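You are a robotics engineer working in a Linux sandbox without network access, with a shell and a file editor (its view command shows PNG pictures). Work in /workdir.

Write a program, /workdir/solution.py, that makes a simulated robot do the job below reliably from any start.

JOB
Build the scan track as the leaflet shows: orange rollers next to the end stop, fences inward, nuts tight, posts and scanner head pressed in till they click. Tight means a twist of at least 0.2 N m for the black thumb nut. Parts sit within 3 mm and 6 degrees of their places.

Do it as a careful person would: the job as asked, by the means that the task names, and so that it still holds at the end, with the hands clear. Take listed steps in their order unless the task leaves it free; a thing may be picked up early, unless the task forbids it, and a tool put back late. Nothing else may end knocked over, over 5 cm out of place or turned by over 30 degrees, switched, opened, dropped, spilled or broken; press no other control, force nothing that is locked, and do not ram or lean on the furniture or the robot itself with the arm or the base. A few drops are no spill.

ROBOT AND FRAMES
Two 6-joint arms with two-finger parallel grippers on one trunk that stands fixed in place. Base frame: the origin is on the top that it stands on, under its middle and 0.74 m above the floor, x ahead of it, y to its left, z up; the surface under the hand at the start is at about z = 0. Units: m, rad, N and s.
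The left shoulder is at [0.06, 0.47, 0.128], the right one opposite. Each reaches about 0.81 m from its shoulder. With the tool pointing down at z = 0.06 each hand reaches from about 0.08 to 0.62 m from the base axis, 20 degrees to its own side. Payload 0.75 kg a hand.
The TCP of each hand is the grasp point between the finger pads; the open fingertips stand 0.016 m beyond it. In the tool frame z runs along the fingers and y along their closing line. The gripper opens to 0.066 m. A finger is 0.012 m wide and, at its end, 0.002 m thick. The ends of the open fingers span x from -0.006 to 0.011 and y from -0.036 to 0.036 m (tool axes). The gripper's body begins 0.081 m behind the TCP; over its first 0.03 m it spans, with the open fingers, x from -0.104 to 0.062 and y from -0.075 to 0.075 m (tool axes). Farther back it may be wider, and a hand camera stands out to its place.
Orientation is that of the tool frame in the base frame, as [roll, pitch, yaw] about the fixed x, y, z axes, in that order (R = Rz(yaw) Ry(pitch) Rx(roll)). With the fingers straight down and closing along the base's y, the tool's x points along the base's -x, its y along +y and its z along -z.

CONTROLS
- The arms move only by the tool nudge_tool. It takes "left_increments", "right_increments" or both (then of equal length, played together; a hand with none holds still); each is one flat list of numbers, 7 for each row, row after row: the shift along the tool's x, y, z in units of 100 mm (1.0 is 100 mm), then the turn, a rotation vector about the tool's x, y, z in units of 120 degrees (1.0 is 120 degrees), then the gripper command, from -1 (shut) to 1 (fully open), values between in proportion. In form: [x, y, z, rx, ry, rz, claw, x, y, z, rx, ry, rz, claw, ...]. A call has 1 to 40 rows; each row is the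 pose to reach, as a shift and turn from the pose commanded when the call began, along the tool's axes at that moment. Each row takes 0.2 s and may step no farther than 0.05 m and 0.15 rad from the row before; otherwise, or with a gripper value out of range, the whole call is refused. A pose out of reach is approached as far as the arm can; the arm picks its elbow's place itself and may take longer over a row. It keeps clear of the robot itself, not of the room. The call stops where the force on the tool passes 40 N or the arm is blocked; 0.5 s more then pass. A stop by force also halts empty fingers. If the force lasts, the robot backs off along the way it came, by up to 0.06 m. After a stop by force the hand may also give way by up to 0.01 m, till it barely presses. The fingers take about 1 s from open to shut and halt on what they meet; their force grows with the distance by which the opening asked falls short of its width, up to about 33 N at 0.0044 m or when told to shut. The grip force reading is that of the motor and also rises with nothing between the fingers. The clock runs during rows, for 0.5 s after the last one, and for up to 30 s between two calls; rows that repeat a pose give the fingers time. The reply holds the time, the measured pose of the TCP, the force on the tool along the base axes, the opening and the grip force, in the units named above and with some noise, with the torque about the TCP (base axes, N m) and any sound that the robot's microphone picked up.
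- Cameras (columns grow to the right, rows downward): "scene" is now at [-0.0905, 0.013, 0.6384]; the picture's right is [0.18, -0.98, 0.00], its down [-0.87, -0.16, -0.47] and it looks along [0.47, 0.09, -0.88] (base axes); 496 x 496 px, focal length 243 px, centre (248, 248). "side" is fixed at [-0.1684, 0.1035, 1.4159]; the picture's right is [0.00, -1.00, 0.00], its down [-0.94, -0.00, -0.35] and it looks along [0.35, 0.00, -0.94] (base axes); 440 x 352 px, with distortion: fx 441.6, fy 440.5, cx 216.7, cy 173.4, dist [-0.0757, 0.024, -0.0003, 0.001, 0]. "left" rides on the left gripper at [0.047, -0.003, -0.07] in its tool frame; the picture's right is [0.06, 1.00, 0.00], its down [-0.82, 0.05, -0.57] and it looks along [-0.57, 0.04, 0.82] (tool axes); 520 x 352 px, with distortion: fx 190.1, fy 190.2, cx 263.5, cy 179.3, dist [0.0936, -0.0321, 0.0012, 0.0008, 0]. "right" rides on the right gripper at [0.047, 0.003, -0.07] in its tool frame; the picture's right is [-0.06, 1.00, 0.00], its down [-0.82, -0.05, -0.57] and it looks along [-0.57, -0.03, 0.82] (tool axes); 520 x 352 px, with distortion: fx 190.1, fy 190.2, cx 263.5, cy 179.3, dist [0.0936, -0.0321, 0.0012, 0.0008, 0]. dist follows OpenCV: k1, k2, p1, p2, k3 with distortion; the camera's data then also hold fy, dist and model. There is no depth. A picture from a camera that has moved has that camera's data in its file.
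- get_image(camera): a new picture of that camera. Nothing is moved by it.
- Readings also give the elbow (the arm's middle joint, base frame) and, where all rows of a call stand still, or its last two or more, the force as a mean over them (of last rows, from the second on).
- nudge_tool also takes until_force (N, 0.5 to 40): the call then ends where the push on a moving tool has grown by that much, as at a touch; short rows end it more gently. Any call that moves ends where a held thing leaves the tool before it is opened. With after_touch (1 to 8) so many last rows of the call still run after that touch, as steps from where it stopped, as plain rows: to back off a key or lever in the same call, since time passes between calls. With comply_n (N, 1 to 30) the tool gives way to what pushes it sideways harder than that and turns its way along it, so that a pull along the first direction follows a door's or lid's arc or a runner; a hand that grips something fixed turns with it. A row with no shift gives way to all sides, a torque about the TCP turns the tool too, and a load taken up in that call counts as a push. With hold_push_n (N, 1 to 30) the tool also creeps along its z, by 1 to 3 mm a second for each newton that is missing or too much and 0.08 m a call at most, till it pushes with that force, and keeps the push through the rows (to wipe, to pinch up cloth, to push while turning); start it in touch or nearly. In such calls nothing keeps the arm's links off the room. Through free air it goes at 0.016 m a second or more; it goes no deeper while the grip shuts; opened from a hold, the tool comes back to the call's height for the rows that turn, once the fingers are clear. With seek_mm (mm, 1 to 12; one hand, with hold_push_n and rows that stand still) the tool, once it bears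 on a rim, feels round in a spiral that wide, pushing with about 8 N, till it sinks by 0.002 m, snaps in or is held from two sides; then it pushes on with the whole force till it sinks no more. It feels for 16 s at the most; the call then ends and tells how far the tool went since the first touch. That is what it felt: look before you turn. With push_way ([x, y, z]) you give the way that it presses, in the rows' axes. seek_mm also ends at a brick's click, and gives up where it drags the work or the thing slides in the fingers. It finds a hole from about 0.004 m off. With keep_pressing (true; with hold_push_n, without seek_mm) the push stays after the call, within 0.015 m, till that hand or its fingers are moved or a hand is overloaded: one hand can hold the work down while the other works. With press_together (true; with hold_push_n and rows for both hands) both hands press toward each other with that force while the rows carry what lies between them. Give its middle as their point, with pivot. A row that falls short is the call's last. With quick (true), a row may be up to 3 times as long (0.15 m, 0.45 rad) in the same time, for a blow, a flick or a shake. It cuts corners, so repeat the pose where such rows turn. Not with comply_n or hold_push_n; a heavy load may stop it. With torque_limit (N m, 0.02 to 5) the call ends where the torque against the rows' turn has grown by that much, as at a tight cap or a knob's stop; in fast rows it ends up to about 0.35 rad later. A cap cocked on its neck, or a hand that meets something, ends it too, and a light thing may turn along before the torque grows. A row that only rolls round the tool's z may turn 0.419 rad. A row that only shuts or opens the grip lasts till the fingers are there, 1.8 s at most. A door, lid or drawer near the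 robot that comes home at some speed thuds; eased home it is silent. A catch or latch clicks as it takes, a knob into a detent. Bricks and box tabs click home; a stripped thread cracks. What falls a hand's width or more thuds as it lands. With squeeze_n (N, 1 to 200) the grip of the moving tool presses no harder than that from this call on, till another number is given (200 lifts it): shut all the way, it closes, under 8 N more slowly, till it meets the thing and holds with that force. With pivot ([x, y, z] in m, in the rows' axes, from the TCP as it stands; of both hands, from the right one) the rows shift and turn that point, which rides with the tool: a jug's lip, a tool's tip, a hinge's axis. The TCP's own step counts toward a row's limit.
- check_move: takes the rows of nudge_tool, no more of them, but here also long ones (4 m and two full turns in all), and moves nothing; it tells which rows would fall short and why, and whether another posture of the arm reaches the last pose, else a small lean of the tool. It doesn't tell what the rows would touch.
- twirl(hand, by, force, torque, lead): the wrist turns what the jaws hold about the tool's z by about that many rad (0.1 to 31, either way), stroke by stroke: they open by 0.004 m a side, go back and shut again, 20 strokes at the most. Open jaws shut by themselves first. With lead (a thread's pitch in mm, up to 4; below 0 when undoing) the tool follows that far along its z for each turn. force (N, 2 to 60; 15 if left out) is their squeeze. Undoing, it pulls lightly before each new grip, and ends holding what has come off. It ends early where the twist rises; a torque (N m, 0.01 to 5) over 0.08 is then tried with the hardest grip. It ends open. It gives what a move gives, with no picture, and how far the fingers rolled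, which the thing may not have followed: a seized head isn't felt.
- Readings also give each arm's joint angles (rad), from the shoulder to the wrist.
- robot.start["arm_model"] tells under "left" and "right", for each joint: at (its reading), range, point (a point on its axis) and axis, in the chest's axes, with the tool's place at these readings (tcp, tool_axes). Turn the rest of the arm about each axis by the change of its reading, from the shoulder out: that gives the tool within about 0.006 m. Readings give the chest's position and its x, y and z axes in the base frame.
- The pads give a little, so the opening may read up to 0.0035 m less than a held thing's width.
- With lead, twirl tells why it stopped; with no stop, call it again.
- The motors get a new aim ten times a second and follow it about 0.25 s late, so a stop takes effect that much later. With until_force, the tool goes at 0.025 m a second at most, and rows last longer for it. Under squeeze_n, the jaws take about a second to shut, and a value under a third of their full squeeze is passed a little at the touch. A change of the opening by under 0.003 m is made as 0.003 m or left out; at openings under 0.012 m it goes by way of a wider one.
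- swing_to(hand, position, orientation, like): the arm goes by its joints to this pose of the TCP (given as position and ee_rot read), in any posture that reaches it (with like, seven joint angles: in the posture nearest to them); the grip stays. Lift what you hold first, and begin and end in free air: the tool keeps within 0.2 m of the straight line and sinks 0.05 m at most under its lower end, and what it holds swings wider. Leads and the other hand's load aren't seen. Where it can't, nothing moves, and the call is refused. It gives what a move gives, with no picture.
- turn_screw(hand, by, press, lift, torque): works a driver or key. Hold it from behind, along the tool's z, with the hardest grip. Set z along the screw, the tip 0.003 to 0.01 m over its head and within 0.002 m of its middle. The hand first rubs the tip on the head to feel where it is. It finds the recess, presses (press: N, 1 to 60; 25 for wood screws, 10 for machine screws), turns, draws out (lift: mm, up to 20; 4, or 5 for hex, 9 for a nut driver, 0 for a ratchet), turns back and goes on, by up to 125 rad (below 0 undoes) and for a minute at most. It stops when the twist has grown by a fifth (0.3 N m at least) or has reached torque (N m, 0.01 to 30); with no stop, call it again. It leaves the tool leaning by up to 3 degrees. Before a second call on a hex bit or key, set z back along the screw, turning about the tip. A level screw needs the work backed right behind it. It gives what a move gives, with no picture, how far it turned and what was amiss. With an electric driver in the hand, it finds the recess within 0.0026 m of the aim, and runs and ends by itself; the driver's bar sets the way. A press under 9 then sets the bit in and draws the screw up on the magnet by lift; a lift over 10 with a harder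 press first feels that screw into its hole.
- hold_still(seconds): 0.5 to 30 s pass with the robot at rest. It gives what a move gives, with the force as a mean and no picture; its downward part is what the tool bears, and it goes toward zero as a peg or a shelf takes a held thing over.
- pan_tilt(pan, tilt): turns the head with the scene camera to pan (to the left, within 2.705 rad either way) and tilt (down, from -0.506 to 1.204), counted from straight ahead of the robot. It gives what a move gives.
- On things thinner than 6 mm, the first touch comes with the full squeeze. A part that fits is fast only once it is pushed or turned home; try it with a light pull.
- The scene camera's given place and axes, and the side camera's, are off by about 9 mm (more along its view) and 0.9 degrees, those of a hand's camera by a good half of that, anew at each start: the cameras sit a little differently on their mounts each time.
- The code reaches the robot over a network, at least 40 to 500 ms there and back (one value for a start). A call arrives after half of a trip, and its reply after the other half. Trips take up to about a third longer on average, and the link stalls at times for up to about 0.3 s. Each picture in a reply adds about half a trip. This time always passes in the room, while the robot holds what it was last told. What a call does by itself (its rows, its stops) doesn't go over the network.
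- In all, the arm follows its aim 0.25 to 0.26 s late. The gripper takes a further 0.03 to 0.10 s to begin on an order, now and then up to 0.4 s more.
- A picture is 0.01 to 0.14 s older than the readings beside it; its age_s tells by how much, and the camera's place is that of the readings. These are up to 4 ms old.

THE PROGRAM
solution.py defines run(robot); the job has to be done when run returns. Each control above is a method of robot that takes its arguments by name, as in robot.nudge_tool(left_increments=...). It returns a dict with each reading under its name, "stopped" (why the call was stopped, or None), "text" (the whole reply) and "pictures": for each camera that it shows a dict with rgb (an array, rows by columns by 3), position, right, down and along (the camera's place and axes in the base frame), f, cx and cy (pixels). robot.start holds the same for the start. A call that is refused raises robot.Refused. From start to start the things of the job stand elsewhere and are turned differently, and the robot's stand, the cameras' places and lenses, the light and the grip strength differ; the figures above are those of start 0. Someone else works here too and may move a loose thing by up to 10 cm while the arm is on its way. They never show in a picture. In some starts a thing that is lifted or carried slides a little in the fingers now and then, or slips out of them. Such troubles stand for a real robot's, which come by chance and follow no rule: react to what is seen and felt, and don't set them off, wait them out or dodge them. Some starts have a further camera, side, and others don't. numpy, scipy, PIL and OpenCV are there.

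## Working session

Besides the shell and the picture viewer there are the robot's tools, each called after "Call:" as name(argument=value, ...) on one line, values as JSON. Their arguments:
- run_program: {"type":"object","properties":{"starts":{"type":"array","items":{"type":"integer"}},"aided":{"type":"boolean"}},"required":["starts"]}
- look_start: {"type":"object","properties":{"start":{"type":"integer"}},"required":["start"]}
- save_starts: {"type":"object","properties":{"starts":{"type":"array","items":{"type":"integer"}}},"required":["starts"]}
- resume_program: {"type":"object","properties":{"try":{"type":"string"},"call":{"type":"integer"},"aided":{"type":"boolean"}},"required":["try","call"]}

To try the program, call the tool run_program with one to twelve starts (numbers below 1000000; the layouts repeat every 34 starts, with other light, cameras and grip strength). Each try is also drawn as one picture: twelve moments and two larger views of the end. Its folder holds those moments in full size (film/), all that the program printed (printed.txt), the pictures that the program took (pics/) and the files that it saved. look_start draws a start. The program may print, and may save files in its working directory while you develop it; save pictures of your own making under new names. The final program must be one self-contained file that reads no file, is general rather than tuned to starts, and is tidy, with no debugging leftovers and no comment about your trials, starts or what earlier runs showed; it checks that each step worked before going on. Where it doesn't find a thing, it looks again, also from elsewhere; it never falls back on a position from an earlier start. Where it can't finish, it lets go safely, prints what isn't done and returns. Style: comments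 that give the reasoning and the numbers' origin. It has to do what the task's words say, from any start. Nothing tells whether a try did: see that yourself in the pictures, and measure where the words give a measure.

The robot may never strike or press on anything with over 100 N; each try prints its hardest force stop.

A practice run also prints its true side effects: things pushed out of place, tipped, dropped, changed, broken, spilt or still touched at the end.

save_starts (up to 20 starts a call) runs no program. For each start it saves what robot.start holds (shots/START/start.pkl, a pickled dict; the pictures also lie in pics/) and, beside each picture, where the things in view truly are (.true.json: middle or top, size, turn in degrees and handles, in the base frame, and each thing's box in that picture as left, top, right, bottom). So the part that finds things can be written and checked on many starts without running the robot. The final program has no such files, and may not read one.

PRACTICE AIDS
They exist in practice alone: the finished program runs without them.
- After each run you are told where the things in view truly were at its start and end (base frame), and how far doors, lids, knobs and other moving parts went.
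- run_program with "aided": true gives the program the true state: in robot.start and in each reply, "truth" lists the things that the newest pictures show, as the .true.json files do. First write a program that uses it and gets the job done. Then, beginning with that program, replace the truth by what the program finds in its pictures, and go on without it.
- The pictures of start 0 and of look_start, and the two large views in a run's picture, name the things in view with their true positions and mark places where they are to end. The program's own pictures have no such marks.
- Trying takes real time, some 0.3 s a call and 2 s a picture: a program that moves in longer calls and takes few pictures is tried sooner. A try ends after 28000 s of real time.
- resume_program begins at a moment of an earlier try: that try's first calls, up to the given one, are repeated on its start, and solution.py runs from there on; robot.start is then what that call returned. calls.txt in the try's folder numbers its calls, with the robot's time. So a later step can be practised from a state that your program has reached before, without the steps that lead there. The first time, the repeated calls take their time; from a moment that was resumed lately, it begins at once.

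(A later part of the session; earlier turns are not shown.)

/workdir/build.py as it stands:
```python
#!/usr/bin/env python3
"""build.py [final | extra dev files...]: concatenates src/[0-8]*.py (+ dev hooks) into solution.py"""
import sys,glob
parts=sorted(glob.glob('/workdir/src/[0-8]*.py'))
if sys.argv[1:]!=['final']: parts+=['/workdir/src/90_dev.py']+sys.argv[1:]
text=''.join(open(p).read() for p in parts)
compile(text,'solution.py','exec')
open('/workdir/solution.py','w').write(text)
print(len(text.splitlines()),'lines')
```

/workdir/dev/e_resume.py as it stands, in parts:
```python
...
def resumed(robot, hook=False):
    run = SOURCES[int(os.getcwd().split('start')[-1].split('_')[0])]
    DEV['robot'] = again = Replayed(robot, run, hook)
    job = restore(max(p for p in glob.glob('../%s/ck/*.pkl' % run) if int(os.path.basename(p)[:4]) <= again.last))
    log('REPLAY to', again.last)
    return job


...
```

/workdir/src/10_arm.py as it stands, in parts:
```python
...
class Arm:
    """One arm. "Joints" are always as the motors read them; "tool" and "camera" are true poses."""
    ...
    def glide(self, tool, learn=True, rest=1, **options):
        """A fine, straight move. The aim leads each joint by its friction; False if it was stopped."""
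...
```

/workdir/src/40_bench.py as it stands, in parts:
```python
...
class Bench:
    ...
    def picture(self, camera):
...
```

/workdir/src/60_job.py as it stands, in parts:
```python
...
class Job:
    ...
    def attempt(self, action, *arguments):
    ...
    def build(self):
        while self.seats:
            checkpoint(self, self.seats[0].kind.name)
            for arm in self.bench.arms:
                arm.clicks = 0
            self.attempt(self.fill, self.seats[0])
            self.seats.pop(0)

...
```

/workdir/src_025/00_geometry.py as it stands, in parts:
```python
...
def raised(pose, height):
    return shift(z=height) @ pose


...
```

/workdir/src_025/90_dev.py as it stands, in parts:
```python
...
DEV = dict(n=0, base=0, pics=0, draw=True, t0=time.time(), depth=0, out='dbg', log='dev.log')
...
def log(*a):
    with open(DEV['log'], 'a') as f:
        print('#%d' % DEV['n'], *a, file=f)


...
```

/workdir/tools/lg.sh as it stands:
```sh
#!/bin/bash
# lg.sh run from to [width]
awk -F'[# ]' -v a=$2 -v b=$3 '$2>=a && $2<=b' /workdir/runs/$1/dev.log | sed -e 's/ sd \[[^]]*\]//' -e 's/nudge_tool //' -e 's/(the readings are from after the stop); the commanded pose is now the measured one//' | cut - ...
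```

```bash
cd /workdir && cat > dev/e_x2.py <<'E'


def experiment(robot):
    job = resumed(robot)
    again = DEV['robot']
    replaying = lambda: DEV['n'] < again.last
    fix, bear, wedged = Arm.fix_aim, Job.bear_down, Job.wedged

    def fix_aim(self):
        if replaying() and again.log[DEV['n'] + 1][0] != 'swing_to':
            self.aim_known = True
        return fix(self)

    def old_wedged(self, arm, carrier):
        if not replaying():
            return wedged(self, arm, carrier)
        arm.glide(raised(arm.pose, 10), learn=False)
        self.bench.picture(arm.hand)
        return False
    Arm.fix_aim, Job.wedged = fix_aim, old_wedged
    Job.bear_down = lambda self, arm: np.zeros(3) if replaying() else bear(self, arm)
    try:
        job.build()
        print('built')
    except Trouble as t:
        print('stopped', t)
    job.attempt(job.stand_clear)
E
python3 build.py dev/e_resume.py dev/e_x2.py
```

```text
2274 lines
```

Call:
resume_program(try="025_start186", call=877)

```text
start 186: the program ran to its end; ended at 1517 s after 29 calls; force stops 0; side effects: none; picture: runs/029_start186/film.png
truly, at the start (base frame, m): track frame middle [0.36, 0.159, 0.03], turned -89.0 degrees; steel roller middle [0.278, 0.44, 0.024], turned 180.0 degrees; steel roller middle [0.368, 0.44, 0.024], turned 0.0 degrees; steel roller middle [0.416, 0.44, 0.024], turned 180.0 degrees; steel roller middle [0.506, 0.44, 0.024], turned 0.0 degrees; steel roller middle [0.554, 0.44, 0.024], turned 180.0 degrees; brake roller middle [0.322, 0.44, 0.024], turned 0.0 degrees; brake roller middle [0.46, 0.44, 0.024], turned 0.0 degrees; end stop middle [0.541, -0.194, 0.033], turned 16.0 degrees; guide rail middle [0.521, 0.152, 0.015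], turned -90.0 degrees; guide rail middle [0.566, 0.155, 0.015], turned -90.0 degrees; arch beam middle [0.404, -0.222, 0.008], turned -91.0 degrees; black thumb nut middle [0.159, -0.003, 0.007], turned 71.0 degrees; black thumb nut middle [0.171, -0.126, 0.007], turned -157.0 degrees; black thumb nut middle [0.251, -0.071, 0.007], turned 53.0 degrees; black thumb nut middle [0.205, -0.2, 0.007], turned -72.0 degrees
truly, at the end (base frame, m): track frame middle [0.359, 0.159, 0.03], turned -89.0 degrees; steel roller middle [0.359, 0.223, 0.038], turned -89.0 degrees; steel roller middle [0.358, 0.27, 0.038], turned 91.0 degrees; steel roller middle [0.357, 0.319, 0.038], turned -89.0 degrees; steel roller middle [0.359, 0.174, 0.038], turned 91.0 degrees; steel roller middle [0.359, 0.127, 0.038], turned -89.0 degrees; brake roller middle [0.361, 0.079, 0.038], turned 91.0 degrees; brake roller middle [0.362, 0.03, 0.038], turned 91.0 degrees; end stop middle [0.363, -0.01, 0.04], turned 91.0 degrees; guide rail middle [0.284, 0.173, 0.06], turned -89.0 degrees; guide rail middle [0.435, 0.175, 0.06], turned 91.0 degrees; arch beam middle [0.358, 0.174, 0.155], turned 1.0 degrees; black thumb nut middle [0.434, 0.295, 0.058], turned -168.0 degrees; black thumb nut middle [0.285, 0.053, 0.058], turned 75.0 degrees; black thumb nut middle [0.282, 0.293, 0.058], turned 113.0 degrees; black thumb nut middle [0.437, 0.055, 0.058], turned -95.0 degrees
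built
```

Call:
resume_program(try="025_start177", call=942)

```text
start 177: the program ran to its end; ended at 1713 s after 54 calls; force stops 0; side effects: none; picture: runs/030_start177/film.png
truly, at the start (base frame, m): track frame middle [0.333, 0.012, 0.03], turned -92.0 degrees; steel roller middle [0.278, 0.29, 0.024], turned -180.0 degrees; steel roller middle [0.368, 0.29, 0.024], turned 0.0 degrees; steel roller middle [0.416, 0.29, 0.024], turned -180.0 degrees; steel roller middle [0.506, 0.29, 0.024], turned 0.0 degrees; steel roller middle [0.554, 0.29, 0.024], turned -180.0 degrees; brake roller middle [0.322, 0.29, 0.024], turned 0.0 degrees; brake roller middle [0.46, 0.29, 0.024], turned 0.0 degrees; end stop middle [0.594, -0.39, 0.033], turned 17.0 degrees; guide rail middle [0.499, 0.015, 0.015], turned -94.0 degrees; guide rail middle [0.552, -0.001, 0.015], turned -90.0 degrees; arch beam middle [0.403, -0.39, 0.008], turned -96.0 degrees; black thumb nut middle [0.109, -0.146, 0.007], turned 18.0 degrees; black thumb nut middle [0.112, -0.323, 0.007], turned -17.0 degrees; black thumb nut middle [0.343, -0.219, 0.007], turned -132.0 degrees; black thumb nut middle [0.21, -0.257, 0.007], turned -153.0 degrees
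truly, at the end (base frame, m): track frame middle [0.333, 0.012, 0.03], turned -92.0 degrees; steel roller middle [0.338, 0.171, 0.038], turned -92.0 degrees; steel roller middle [0.336, 0.122, 0.038], turned 89.0 degrees; steel roller middle [0.334, 0.027, 0.038], turned -92.0 degrees; steel roller middle [0.335, 0.074, 0.038], turned -92.0 degrees; steel roller middle [0.333, -0.022, 0.038], turned 88.0 degrees; brake roller middle [0.33, -0.117, 0.038], turned -91.0 degrees; brake roller middle [0.332, -0.069, 0.038], turned 89.0 degrees; end stop middle [0.33, -0.157, 0.04], turned 89.0 degrees; guide rail middle [0.258, 0.029, 0.06], turned -92.0 degrees; guide rail middle [0.41, 0.024, 0.06], turned 89.0 degrees; arch beam middle [0.335, 0.028, 0.155], turned 178.0 degrees; black thumb nut middle [0.406, -0.095, 0.058], turned -82.0 degrees; black thumb nut middle [0.413, 0.145, 0.058], turned -3.0 degrees; black thumb nut middle [0.254, -0.091, 0.058], turned -16.0 degrees; black thumb nut middle [0.261, 0.149, 0.058], turned -65.0 degrees
built
```

```bash
cd /workdir; tools/lg.sh 029_start186 878 999 130 | grep -v " fit "; echo; tools/lg.sh 030_start177 943 1099 130 | grep -v " fit \|down [12][0-9]"
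```

```text
#878   bear down [ 0.14 -0.17 -7.98] [ 0.03 -0.6  10.63]
#884   misfit 1.5 4.6
#884 RESULT scanner head [-1.4 -0.2 4.6|-0.3 -0.0 0.0]
#884 PLAN scanner head left cost 0.0 final False (361.9 173.1 218.8|yaw -179.4 tilt 179.8) None
#892   pick 24 [-0.62 -0.53  0.27] [ 4.5 -3.9  1.5]
#893   pick 10 [0.55 0.73 1.79] [ 3.7 -4.3  2.3]
#894   pick 0 [0.69 0.37 0.68] [ 3.7 -3.   3. ]
#895   press [ 0.01 -0.31 -0.28] [ 3.8 -2.8  6. ] 26.2
#896   press [-0.19 -0.1  -0.37] [ 3.59 -2.29  7.15] 26.2
#897   press [-1.37  0.71 -0.56] [ 0.86 -1.35  5.71] 26.4
#898   press [-1.37  0.41 -0.77] [0.11 0.21 9.66] 26.2
#899   press [-1.67  0.32 -1.29] [-0.54  0.2  13.38] 26.2
#900   press [-1.77 -0.07 -2.6 ] [-0.94  0.8  16.52] 26.4
#901 TEXT heard: snap
#901   press [-1.36 -0.66 -5.81] [-0.72  0.29 17.51] 26.4
#906 END real 81 s

#943   bear down [ 0.12 -0.86  0.12] [ 0.41  2.17 14.06]
#945   wedged? -0.1 of 7.9
#952   down 8.0 [-0.1   0.92 11.63] [-0.9 -0.2  2.3]
#953   down 4.0 [ 0.28  1.62 11.49] [-1.  -0.8  5.2]
#954   down 0.0 [ 0.41  1.83 11.45] [-1.4 -1.5  7.4]
#955   bear down [-0.08 -1.2  -0.03] [ 0.15  1.83 12.58]
#957   wedged? -0.3 of 9.4
#965   down 8.0 [-0.64  0.29 10.69] [-1.7 -0.1  2. ]
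#966   down 4.0 [-1.28  1.18  9.99] [-3.1 -1.3  5. ]
#967   down 0.0 [-1.    1.33  7.62] [-3.4 -3.8  5.7]
#968   down -4.0 [-1.03  1.33  3.59] [-3.9 -4.3  6. ]
#969   down -8.0 [-1.06  1.3   3.27] [-4.4 -3.9  8.1]
#975   misfit 1.6 4.0
#975 RESULT scanner head [-1.4 -0.7 4.0|0.1 -0.0 0.0]
#975 PLAN scanner head left cost 1.2 final False (336.7 21.4 220.8|yaw 102.5 tilt 164.8) None
#982   pick 24 [-0.75 -0.84  1.94] [ 4.1 -5.7  1.3]
#983   pick 10 [-0.17 -0.72  0.15] [0.8 0.4 0.9]
#984   pick 0 [ 0.38 -0.46  0.24] [ 1.  -1.7  6.8]
#985   press [-0.19  0.29  0.04] [ 3.2 -5.2  3.9] 25.9
#986   press [-0.38  0.99 -0.47] [ 2.11 -2.88  3.81] 25.9
#987   press [-0.98  2.18 -0.78] [ 0.34 -1.31  7.2 ] 26.0
#988   press [-1.08  2.68 -1.1 ] [-1.65  1.87  8.19] 26.0
#989   press [-1.11  1.47 -1.92] [-2.7   2.88 11.95] 26.0
#990   press [-1.04  0.27 -2.23] [-3.48  2.51 15.38] 26.3
#991 TEXT heard: snap
#991   press [-0.85  0.24 -6.27] [-3.88  2.33 16.54] 26.5
#996 END real 221 s
```

```bash
cd /workdir && cat src/00_geometry.py src/20_vision.py
```

```text
"""Builds the scan track in the leaflet's order.

The arms' readings are some degrees off, while the parts have about a millimetre of play. So both
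arms are first calibrated on pictures of the track frame. Each part is then found by its colour,
measured by fitting its edges in a close picture, measured again in the fingers, lowered into its
seat in small felt steps, and checked in one more picture.

Lengths are in mm and angles in rad; a pose is a 4x4 matrix, or a stack of them.
"""
import copy
import itertools
import re

import cv2
import numpy as np
from scipy.optimize import least_squares
from scipy.spatial import ConvexHull
from scipy.spatial.transform import Rotation

X, Y, Z = 0, 1, 2
DEG = np.pi / 180
UP = np.array([0.0, 0.0, 1.0])


class Trouble(Exception):
    """A step that did not work out."""


# ---------------------------------------------------------------------------------- geometry

def turn(axis, angle):
    angle = np.asarray(angle, float)
    pose = np.tile(np.eye(4), angle.shape + (1, 1))
    i, j = (axis + 1) % 3, (axis + 2) % 3
    pose[..., i, i] = pose[..., j, j] = np.cos(angle)
    pose[..., j, i] = np.sin(angle)
    pose[..., i, j] = -np.sin(angle)
    return pose


def shift(x=0.0, y=0.0, z=0.0):
    x, y, z = np.broadcast_arrays(x, y, z)
    pose = np.tile(np.eye(4), x.shape + (1, 1))
    pose[..., :3, 3] = np.stack([x, y, z], -1)
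    return pose


def invert(pose):
    return np.linalg.inv(pose)


def apply(pose, points):
    return points @ np.swapaxes(pose[..., :3, :3], -1, -2) + pose[..., None, :3, 3]


def from_step(step):
    """The pose of a step: a shift and a rotation vector, six numbers."""
    step = np.asarray(step, float)
    pose = shift(step[..., 0], step[..., 1], step[..., 2])
    pose[..., :3, :3] = Rotation.from_rotvec(step[..., 3:]).as_matrix()
    return pose


def step_between(start, end):
    """The step from one pose to another, along the axes of the first."""
    pose = invert(start) @ end
    return np.concatenate([pose[..., :3, 3], Rotation.from_matrix(pose[..., :3, :3]).as_rotvec()], -1)


def norm(vectors):
    return np.linalg.norm(vectors, axis=-1)


def apart(first, second):
    return norm(first[..., :3, 3] - second[..., :3, 3])


def raised(pose, height):
    return shift(z=height) @ pose


def doubt(pose, side, height, yaw, tilt):
    """Covariance of a step from the pose, given deviations about the room's axes (mm, degrees)."""
    axes = np.kron(np.eye(2), pose[:3, :3].T)
    return axes @ np.diag(np.square([side, side, height, tilt * DEG, tilt * DEG, yaw * DEG])) @ axes.T


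def lattice(*axes):
    return np.array(list(itertools.product(*axes)), float)


def spread(low, high, pitch):
    """Evenly spaced values from low to high, no more than about a pitch apart."""
    count = int(round((high - low) / pitch)) + 1
    return np.linspace(low, high, count) if count > 1 else np.array([(low + high) / 2])


CUBE = lattice(*[(-1, 1)] * 3)
# The tool with its fingers down, closing along y; the hand's camera is on the tool's +x side.
DOWN = turn(Y, np.pi)


# ------------------------------------------------------------------------------------ vision

# Hue (degrees), its tolerance, and the least and most saturation of each colour, in the plane of
# log(red / green) and log(blue / green) with the grey table as zero. Measured on the parts.
HUES = {"blue": (152, 25, 0.25, 2.0), "orange": (-52, 14, 0.75, 3.0), "red": (-5, 20, 0.5, 3.0),
        "yellow": (-81, 12, 0.7, 4.0), "wood": (-53, 22, 0.2, 0.75), "green": (-138, 30, 0.3, 3.0)}
UNDECIDED = 0.3         # the score of what a picture does not show; a clear edge scores about 0.6, none 0.1


def ramp(values, low, high):
    return np.clip((values - low) / (high - low), 0, 1)


def local_median(values, bound, size):
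    levels = np.rint(255 * ramp(values, -bound, bound)).astype(np.uint8)
    return (cv2.medianBlur(levels, size) / 127.5 - 1) * bound


class Picture:
    """A picture with its camera's true pose, the table's grey in it, and a mask of what the robot hides."""

    def __init__(self, data, pose, grey=None):
        self.rgb = np.asarray(data["rgb"])[..., :3]
        self.size = np.array(self.rgb.shape[1::-1])
        self.pose, self.grey = pose, grey
        self.focus = np.array([data["f"], data.get("fy", data["f"])])
        self.centre = np.array([data["cx"], data["cy"]])
        self.lens = np.array(data.get("dist", np.zeros(5)), float)
        self.hidden = np.zeros(self.rgb.shape[:2], bool)
        # The square root evens out the grain, so that edges on dark parts count as well.
        self.smooth = cv2.GaussianBlur(np.sqrt(255 * self.rgb.astype(np.float32)), (0, 0), 0.7)
        self.maps = {}

    def pixels(self, local):
        """Where points given in the camera's frame show (OpenCV's lens model)."""
        depth = np.maximum(local[..., 2], 1.0)
        x, y = local[..., 0] / depth, local[..., 1] / depth
        square = np.minimum(x * x + y * y, 3.0)
        k1, k2, p1, p2 = self.lens[:4]
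        gain = 1 + k1 * square + k2 * square * square
        return np.stack([x * gain + 2 * p1 * x * y + p2 * (square + 2 * x * x),
                         y * gain + 2 * p2 * x * y + p1 * (square + 2 * y * y)], -1) * self.focus + self.centre

    def project(self, pose, points):
        return self.pixels(apply(invert(self.pose) @ pose, points))

    def on_level(self, pixels, height):
        """The points at a height that show at these pixels."""
        rays = np.c_[(pixels - self.centre) / self.focus, np.ones(len(pixels))] * 100
        for _ in range(8):
            rays[:, :2] += (pixels - self.pixels(rays)) / self.focus * 90
        rays = rays @ self.pose[:3, :3].T
        return self.pose[:3, 3] + rays * ((height - self.pose[2, 3]) / np.minimum(rays[:, 2], -1e-6))[:, None]

    def index(self, pixels):
        """Rows and columns of pixels, and which of them are in view."""
        whole = np.rint(np.clip(pixels, -9, 9999)).astype(np.int32)
        seen = ((whole > 2) & (whole < self.size - 3)).all(-1)
        whole[~seen] = 0
        return whole[..., 1], whole[..., 0], seen & ~self.hidden[whole[..., 1], whole[..., 0]]

    def hide(self, pose, solids, margin):
        """Mask the convex hull of each set of points."""
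        mask = np.zeros(self.hidden.shape, np.uint8)
        for points in solids:
            outline = np.clip(self.project(pose, points), -3000, 3000).astype(np.int32)
            cv2.fillConvexPoly(mask, cv2.convexHull(outline), 1)
        self.hidden |= cv2.dilate(mask, cv2.getStructuringElement(cv2.MORPH_ELLIPSE, (2 * margin + 1,) * 2)) > 0

    def table_grey(self):
        """The table's colour: it is the commonest bright, unsaturated one in front of the robot."""
        rows, columns, seen = self.index(self.project(np.eye(4), lattice(range(50, 550, 10), range(-400, 400, 10), [0])))
        if seen.sum() < 200:
            rows, columns, seen = *np.nonzero(~self.hidden), slice(None)
        colours = self.rgb[rows[seen], columns[seen]] + 4.0
        colours = colours[np.ptp(np.log(colours), axis=1) < 0.45]
        return np.median(colours[colours.sum(1) >= np.median(colours.sum(1))], 0)

    def colour(self, name):
        """How well each pixel has a colour, from 0 to 1."""
        if name not in self.maps:
            logs = np.log((cv2.GaussianBlur(self.rgb.astype(np.float32), (0, 0), 0.5) + 4) / self.grey)
            red, blue, light = logs[..., 0] - logs[..., 1], logs[..., 2] - logs[..., 1], logs.mean(2)
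            saturation = np.hypot(red, blue)
            plain = ramp(saturation, 0.3, 0.18)
            if name in HUES:
                hue, tolerance, least, most = HUES[name]
                off = np.abs((np.arctan2(blue, red) / DEG - hue + 180) % 360 - 180)
                match = (ramp(off, 1.4 * tolerance, 0.7 * tolerance) * ramp(saturation, 0.7 * least, 1.2 * least)
                         * ramp(saturation, 1.2 * most, 0.8 * most))
            elif name == "cream":
                # It is only 0.1 to 0.2 more yellow than the table, whose own tint varies with the light by half of that.
                tint, grey = cv2.blur(red / 2 - blue, (3, 3)), (saturation < 0.25) & (light > -0.9) & ~self.hidden
                tint -= local_median(np.where(grey, tint, np.median(np.r_[tint[grey], 0])), 0.3, 81)
                match = ramp(tint, 0.03, 0.08) * ramp(saturation, 0.38, 0.28) * ramp(light, -1.0, -0.7)
            else:
                # Light varies over the table, so brightness is taken against the neighbourhood's.
                light = light - np.maximum(local_median(light, 2, 41), -0.35)
                rough = cv2.blur(norm(np.stack(np.gradient(cv2.GaussianBlur(light, (0, 0), 0.8)), -1)), (3, 3))
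                match = plain * {"black": ramp(light, -0.45, -0.8), "steel": ramp(rough, 0.015, 0.05) * ramp(light, -1.2, -0.8),
                                 "table": ramp(light, -0.5, -0.35) * ramp(rough, 0.06, 0.04)}[name]
            self.maps[name] = match.astype(np.float32)
        return self.maps[name]

    def edge_map(self, reach):
        """For eight directions, how clearly an edge across that direction runs within some pixels."""
        if reach not in self.maps:
            across = cv2.Sobel(self.smooth, cv2.CV_32F, 1, 0) / 8
            down = cv2.Sobel(self.smooth, cv2.CV_32F, 0, 1) / 8
            xx, xy, yy = (across * across).sum(2), (across * down).sum(2), (down * down).sum(2)
            strength, direction = (xx + yy) / (xx + yy + 36), 0.5 * np.arctan2(2 * xy, xx - yy)
            disc = cv2.getStructuringElement(cv2.MORPH_ELLIPSE, (2 * reach - 1,) * 2)
            self.maps[reach] = np.array([
                cv2.GaussianBlur(cv2.dilate(strength * np.cos(direction - np.float32(k * np.pi / 8)) ** 8, disc),
                                 (0, 0), 0.7 * reach) for k in range(8)])
        return self.maps[reach]

    def edges_along(self, pixels, normals, reach):
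        """Offsets and clarity of the four strongest edges on a short line through each pixel."""
        offsets = np.arange(-reach - 1, reach + 1.01, 0.5)
        profile = 0
        for beside in (-1, 0, 1):
            line = (pixels + beside * normals[:, ::-1] * [-1, 1])[:, None] + offsets[:, None] * normals[:, None]
            profile += cv2.remap(self.smooth, line.astype(np.float32), None, cv2.INTER_LINEAR,
                                 borderMode=cv2.BORDER_REPLICATE) / 3
        rise = profile[:, 2:] - profile[:, :-2]
        slope = norm(rise)
        before, here, after = slope[:, :-2], slope[:, 1:-1], slope[:, 2:]
        peaks = np.where((here > before) & (here >= after) & (here > 2), here / (here + 8), 0)
        places = offsets[2:-2] + 0.25 * (before - after) / np.minimum(before - 2 * here + after, -1e-6)
        # Blur spreads light, not its root, so the steepest place lies a little to the dark side of the edge.
        places += (rise[:, 1:-1] ** 3 / (profile[:, 2:-2] + 20)).sum(2) / (here ** 2 + 1)
        best = np.argsort(-peaks, 1)[:, :4]
        return np.take_along_axis(places, best, 1), np.take_along_axis(peaks, best, 1)


class Shape:
    """A rigid thing: edges to look for, convex solids that hide edges, and rounded boxes to keep clear of."""

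    def __init__(self):
        self.lines, self.rings, self.rods, self.solids, self.blocks = [], [], [], [], []

    def line(self, *corners):
        corners = np.array(corners, float)
        self.lines += list(zip(corners[:-1], corners[1:]))

    def ring(self, centre, radius, axis=Z):
        self.rings.append((np.array(centre, float), radius, axis))

    def solid(self, corners):
        self.solids.append(np.unique(np.round(ConvexHull(corners).equations, 5), axis=0))

    def block(self, low, high, radius=0.0):
        low, high = np.minimum(low, high), np.maximum(low, high)
        self.blocks.append(((low + high) / 2, np.maximum((high - low) / 2 - radius, 0), radius))

    def box(self, low, high, radius=0.0):
        """Rounded edges show only in the outline, as rods do."""
        corners = lattice(*zip(np.add(low, radius), np.subtract(high, radius)))
        edges = [(a, b) for a, b in itertools.combinations(corners, 2) if (a != b).sum() == 1]
        if radius:
            self.rods += [(a, radius, norm(b - a), (b - a) / norm(b - a)) for a, b in edges]
            ways = np.delete(lattice(*[(-1, 0, 1)] * 3), 13, 0)
            corners = (corners[:, None] + radius * ways / norm(ways)[:, None]).reshape(-1, 3)
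        else:
            self.lines += edges
        self.solid(corners)
        self.block(low, high, radius)

    def rod(self, start, radius, length, axis=Z, rims=(0, 1)):
        start, (along, u, v) = np.array(start, float), np.roll(np.eye(3), -axis, 0)
        self.rods.append((start, radius, length, along))
        for end in rims:
            self.ring(start + end * length * along, radius, axis)
        rim = start + radius * 0.99 * np.array([np.cos(a) * u + np.sin(a) * v for a in np.arange(16) * np.pi / 8])
        self.solid(np.r_[rim, rim + length * along])
        self.block(start - radius * (u + v), start + radius * (u + v) + length * along, min(radius, length / 2))

    def boxes(self):
        """The corners of boxes that about fill the blocks."""
        return [middle + (half + 0.8 * radius) * CUBE for middle, half, radius in self.blocks]

    def edge_points(self, eye, pitch):
        """Points on the edges and on the rods' outlines as seen from the eye, with their directions."""
        lines, points, directions = list(self.lines), [], []
        for start, radius, length, along in self.rods:
            toward = eye - start - along * (along @ (eye - start))
            near = min(radius / max(norm(toward), 1e-6), 0.999)
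            toward /= max(norm(toward), 1e-6)
            for side in (1, -1):
                foot = start + radius * (near * toward + side * np.sqrt(1 - near ** 2) * np.cross(along, toward))
                lines.append((foot, foot + length * along))
        for start, end in lines:
            count = max(1, int(norm(end - start) / pitch))
            points.append(np.linspace(start, end, count + 2)[1:-1])
            directions.append(np.tile((end - start) / norm(end - start), (count, 1)))
        for centre, radius, axis in self.rings:
            _, u, v = np.roll(np.eye(3), -axis, 0)
            angles = np.linspace(0, 2 * np.pi, max(8, int(8 * radius / pitch)), endpoint=False)[:, None]
            points.append(centre + radius * (np.cos(angles) * u + np.sin(angles) * v))
            directions.append(np.cos(angles) * v - np.sin(angles) * u)
        return np.concatenate(points), np.concatenate(directions)

    def hides(self, eye, points):
        hidden = np.zeros(len(points), bool)
        for planes in self.solids:
            closing = (points - eye) @ planes[:, :3].T + 1e-9
            crossing = -(planes[:, :3] @ eye + planes[:, 3] + 0.2) / closing
            hidden |= np.where(closing < 0, crossing, 0).max(1) < np.minimum(np.where(closing > 0, crossing, 1).min(1), 1)
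        return hidden


class Outline:
    """The edge points of a shape that a picture should show, given the other things that may hide them."""

    def __init__(self, picture, shape, pose, others=()):
        eye = (invert(pose) @ picture.pose)[:3, 3]
        pitch = max(1.2, 2.5 * norm(eye) / picture.focus[0])
        points, directions = shape.edge_points(eye, pitch)
        local = apply(invert(picture.pose) @ pose, points)
        pixels = picture.pixels(local)
        tangents = picture.project(pose, points + 0.1 * directions) - pixels
        end_on = norm(tangents) * local[:, 2] < 0.03 * picture.focus[0]
        # Where perspective crowds the points to under 2 px apart, they are thinned out.
        spaced = np.diff(np.floor(np.cumsum(np.minimum(norm(tangents) * 5 * pitch, 1))), prepend=0) > 0
        keep = np.flatnonzero(picture.index(pixels)[2] & (local[:, 2] > 20) & ~end_on & spaced)
        keep = keep[~shape.hides(eye, points[keep])]
        for other, place in others:
            keep = keep[~other.hides((invert(place) @ picture.pose)[:3, 3], apply(invert(place) @ pose, points[keep]))]
        self.points, self.pixels = points[keep], pixels[keep]
        self.normals = tangents[keep, ::-1] * [-1, 1] / norm(tangents[keep])[:, None]
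        # A long part's few end points tell as much about its place as all its long edges do. So each
        # point has a share in each of the shape's axes, by how squarely it lies across that axis.
        # Two points' worth is held back, for an axis that the picture shows nothing of.
        across = (self.slopes(picture, pose) * local[keep, 2:] / picture.focus[0]) ** 2
        self.shares = across / (across.sum(0) + 2)

    def slopes(self, picture, pose):
        """How far each point moves across its edge (px) for a millimetre along each of the shape's axes."""
        moved = picture.project(pose, self.points + 0.01 * np.eye(3)[:, None]) - picture.project(pose, self.points)
        return (moved * self.normals).sum(2).T / 0.01


class Fit:
    """A fitted pose, the information that its edge points gave, and how clearly they bear out each of its axes."""

    def __init__(self, pose, support=np.zeros(3), information=np.zeros((6, 6)), points=0, strain=0.0):
        self.pose, self.support, self.information, self.points = pose, support, information, points
        self.worth = support.mean() - 0.005 * strain        # three deviations from the prior cost 0.05
        self.score = support[:Z].min()      # a height is known from what a thing rests on, and often hard to see
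        self.colour = 0.0

    def clear(self, kind):
        """Whether it bears out a thing that was not known to be there."""
        return self.score > kind.least_fit and self.support.mean() > 0.35 and self.colour >= kind.least_colour


def fit_edges(picture, shape, pose, prior, covariance, others=()):
    """Pull a shape's edges onto the picture's by robust least squares, held by what was known before."""
    stiffness = np.linalg.inv(covariance)
    for reach, width in ((6, 2.5), (4, 1.4), (3, 0.9)):
        outline = Outline(picture, shape, pose, others)
        if len(outline.points) < 10:
            return Fit(pose)
        places, clarity = picture.edges_along(outline.pixels, outline.normals, reach)
        each = np.arange(len(places))
        for _ in range(4):
            pixels = picture.project(pose, outline.points)
            misses = ((pixels - outline.pixels) * outline.normals).sum(1)[:, None] - places
            weights = clarity / (1 + (misses / width) ** 2) ** 2
            miss, weight = misses[each, weights.argmax(1)], weights.max(1)
            slopes = outline.slopes(picture, pose)
            slopes = np.c_[slopes, np.cross(outline.points, slopes)]
            # Neighbouring points share their errors, so each counts as good to only 1 px.
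            information = slopes.T @ (slopes * weight[:, None])
            pull = slopes.T @ (weight * miss) + stiffness @ step_between(prior, pose)
            pose = pose @ from_step(-np.linalg.solve(information + stiffness, pull))
    step = step_between(prior, pose)
    return Fit(pose, UNDECIDED + (weight - UNDECIDED) @ outline.shares, information, len(places), step @ stiffness @ step)


def scatter(covariance, count):
    return np.random.default_rng(count).multivariate_normal(np.zeros(6), covariance, count, method="eigh")


def colour_score(picture, kind, poses, without=None):
    """How well poses put a thing's coloured points on their colours, and its surroundings off them."""
    total = 0
    for colour, weight, points in kind.patches:
        if colour != without:
            rows, columns, seen = picture.index(picture.project(poses, points))
            total += weight * np.where(seen, picture.colour(colour)[rows, columns], UNDECIDED).mean(-1)
    return total


def measure(picture, kind, prior, covariance, others=(), slides=()):
    """The best pose near a prior one: a random search that narrows down, then edge fits of its winners.

    If only some of its edges fit there, it is also tried shifted by each of the slides.
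    """
    outline = Outline(picture, kind.shape, prior, others)
    if len(outline.points) < 10:
        return Fit(prior)
    some = np.searchsorted(np.cumsum(outline.shares.sum(1)), outline.shares.sum() * np.arange(0.5, 200) / 200)
    points = outline.points[some]
    directions = np.rint(np.arctan2(*outline.normals[some].T[::-1]) * 8 / np.pi).astype(int) % 8
    blur = norm(picture.project(prior @ from_step(scatter(covariance, 40)), points) - outline.pixels[some]).mean()
    steps = scatter(covariance, int(np.clip(300 * blur, 400, 8000)))
    for reach, narrowing in ((4, 0.25), (4, 0.15), (2, 0.08), (1, 0))[(0 if blur > 6 else 2):]:
        poses = prior @ from_step(steps)
        rows, columns, seen = picture.index(picture.project(poses, points))
        score = np.where(seen, picture.edge_map(reach)[directions, rows, columns], 0.2).mean(1)
        score += 0.3 * colour_score(picture, kind, poses, without="steel")      # from near, steel only mirrors
        score -= 0.003 * (steps @ np.linalg.inv(covariance) * steps).sum(1)
        winners = steps[np.argsort(-score)[:30]]
        steps = np.repeat(winners, 25, 0) + narrowing * scatter(covariance, 750)
    starts = [prior] + list(prior @ from_step(winners[[0, 1, 10]]))

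    def merit(fit):
        return fit.support.mean() + 0.3 * colour_score(picture, kind, fit.pose, without="steel")

    best = max((fit_edges(picture, kind.shape, pose, prior, covariance, others) for pose in starts), key=merit)
    if len(slides) and best.support.max() > 0.25 and best.support.min() < 0.4:
        slid = best.pose @ shift(*slides.T)
        other = max((fit_edges(picture, kind.shape, pose, pose, covariance, others) for pose in slid), key=merit)
        best = other if merit(other) > merit(best) + 0.08 else best
    best.colour = max(colour_score(picture, kind, best.pose), 0)
    return best


def guess_poses(picture, kind, rest, count, allowed):
    """The poses that fit a thing's colours best, for one way of resting."""
    colour, _, anchors = kind.patches[0]
    anchors, random = apply(rest, anchors), np.random.default_rng(0)
    pixels = np.argwhere((picture.colour(colour) > 0.5) & ~picture.hidden)[:, ::-1].astype(float)
    seeds = picture.on_level(pixels, anchors[:, Z].mean())
    seeds = seeds[allowed(seeds)]
    if not len(seeds):
        return
    # Each guess puts some point of that colour on some pixel of that colour.
    draws = int(np.clip(40 * len(seeds), 2000, 30000))
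    seeds, anchors = random.choice(seeds, draws), random.choice(anchors, draws)
    guesses = (shift(seeds[:, X], seeds[:, Y]) @ turn(Z, random.uniform(-1, 1, draws) * kind.most_turned)
               @ shift(-anchors[:, X], -anchors[:, Y]) @ rest)
    scores = np.concatenate([colour_score(picture, kind, some) for some in np.array_split(guesses, 10)])
    for _ in range(count):
        if scores.max() < 0.2:
            return
        pose = guesses[scores.argmax()]
        for side, yaw in ((8, 6), (4, 3), (2, 1)):
            near = pose @ np.r_[from_step(scatter(doubt(pose, side, 0, yaw, 0), 400)), shift(*kind.slides.T)]
            pose = near[colour_score(picture, kind, near).argmax()]
        scores[kind.overlap(guesses[scores.argmax()], guesses) | kind.overlap(pose, guesses)] = 0
        yield pose
        if kind.has_ends:       # colour alone does not tell them apart
            middle = apply(pose, kind.patches[0][2]).mean(0)
            yield shift(*middle) @ turn(Z, np.pi) @ shift(*-middle) @ pose


def detect(picture, kind, rests, count, allowed, others, deviations):
    """Up to count things of a kind that rest in one of these ways where allowed(points) holds, best first."""
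    fits = [measure(picture, kind, pose, doubt(pose, *deviations), others, kind.slides)
            for rest in rests for pose in guess_poses(picture, kind, rest, count + 4, allowed)]
    found = []
    for fit in sorted(fits, key=lambda each: -each.support.mean() * each.colour):
        if (fit.support.mean() * fit.colour > kind.least_found and allowed(fit.pose[None, :3, 3])[0]
                and not any(kind.overlap(fit.pose, other.pose) for other in found)):
            found.append(fit)
    return found[:count]
```

```bash
cd /workdir && cat build.py && ls && wc -l src/*.py && grep -n "log(\|checkpoint(\|show(" src/[0-6]*.py | head -80
```

```text
#!/usr/bin/env python3
"""build.py [final | extra dev files...]: concatenates src/[0-8]*.py (+ dev hooks) into solution.py"""
import sys,glob
parts=sorted(glob.glob('/workdir/src/[0-8]*.py'))
if sys.argv[1:]!=['final']: parts+=['/workdir/src/90_dev.py']+sys.argv[1:]
text=''.join(open(p).read() for p in parts)
compile(text,'solution.py','exec')
open('/workdir/solution.py','w').write(text)
print(len(text.splitlines()),'lines')
build.py
dev
pics
runs
shots
solution.py
src
src_017
src_018
src_021
src_022
src_024
src_025
start0
tools
view
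   100 src/00_geometry.py
   241 src/10_arm.py
   371 src/20_vision.py
   294 src/30_kit.py
   255 src/40_bench.py
   158 src/45_plan.py
   217 src/50_survey.py
   438 src/60_job.py
   130 src/90_dev.py
  2204 total
src/20_vision.py:6:# log(red / green) and log(blue / green) with the grey table as zero. Measured on the parts.
src/20_vision.py:78:        colours = colours[np.ptp(np.log(colours), axis=1) < 0.45]
src/20_vision.py:84:            logs = np.log((cv2.GaussianBlur(self.rgb.astype(np.float32), (0, 0), 0.5) + 4) / self.grey)
src/60_job.py:17:    log('  misfit %.1f %.1f' % (norm(misses[:, :2]).max(), misses[:, Z].max()))
src/60_job.py:103:            log('PLAN', part.kind.name, move.arm.hand, 'cost %.1f' % move.cost, 'final', move.goal in self.seats, show(part.pose @ move.pick), move.goal and show(move.goal.pose @ move.drop))
src/60_job.py:122:                log('  pick', back, miss, arm.force)
src/60_job.py:131:        log('  closed', '%.1f' % arm.gap, arm.reply[arm.hand + '_finger_force'], show6(step_between(part.pose @ move.pick, arm.pose)), arm.force)
src/60_job.py:138:        log('  lifted', '%.1f' % arm.gap, arm.force)
src/60_job.py:151:            log('  down %.1f' % height, miss, arm.force)
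src/60_job.py:193:            log('  bear down', way, arm.force)
src/60_job.py:203:        log('  wedged?', '%.1f of %.1f' % (fit.pose[Z, 3] - carrier.pose[Z, 3], arm.pose[Z, 3] - low[Z, 3]))
src/60_job.py:242:                log('RESULT', part.kind.name, show6(step_between(seat.pose, part.pose)))
src/60_job.py:254:        log('  first turn %.2f' % part.rolled, arm.force, '%.2f' % arm.twist)
src/60_job.py:257:            log('  pull', height, '%.1f' % (arm.pose[Z, 3] - start[Z, 3]), arm.force)
src/60_job.py:281:            log('  regrip', miss, '%.1f' % arm.gap, arm.force)
src/60_job.py:289:            log('  stroke %.1f' % part.rolled, free, '%.2f' % arm.twist, '%.1f' % arm.gap, arm.force)
src/60_job.py:303:            log('  tighten %.3f %.2f' % (arm.joints[5], arm.twist), '%.1f' % arm.gap, '%.1f' % apart(arm.pose, start))
src/60_job.py:321:            log('  press', slid, arm.force, '%.1f' % arm.gap)
src/60_job.py:350:            log('SET DOWN', part.kind.name, 'cost %.1f' % move.cost, show(move.goal.pose))
src/60_job.py:354:                log('TROUBLE setting down', trouble)
src/60_job.py:382:                log('TROUBLE', trouble)
src/60_job.py:416:            checkpoint(self, self.seats[0].kind.name)
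```

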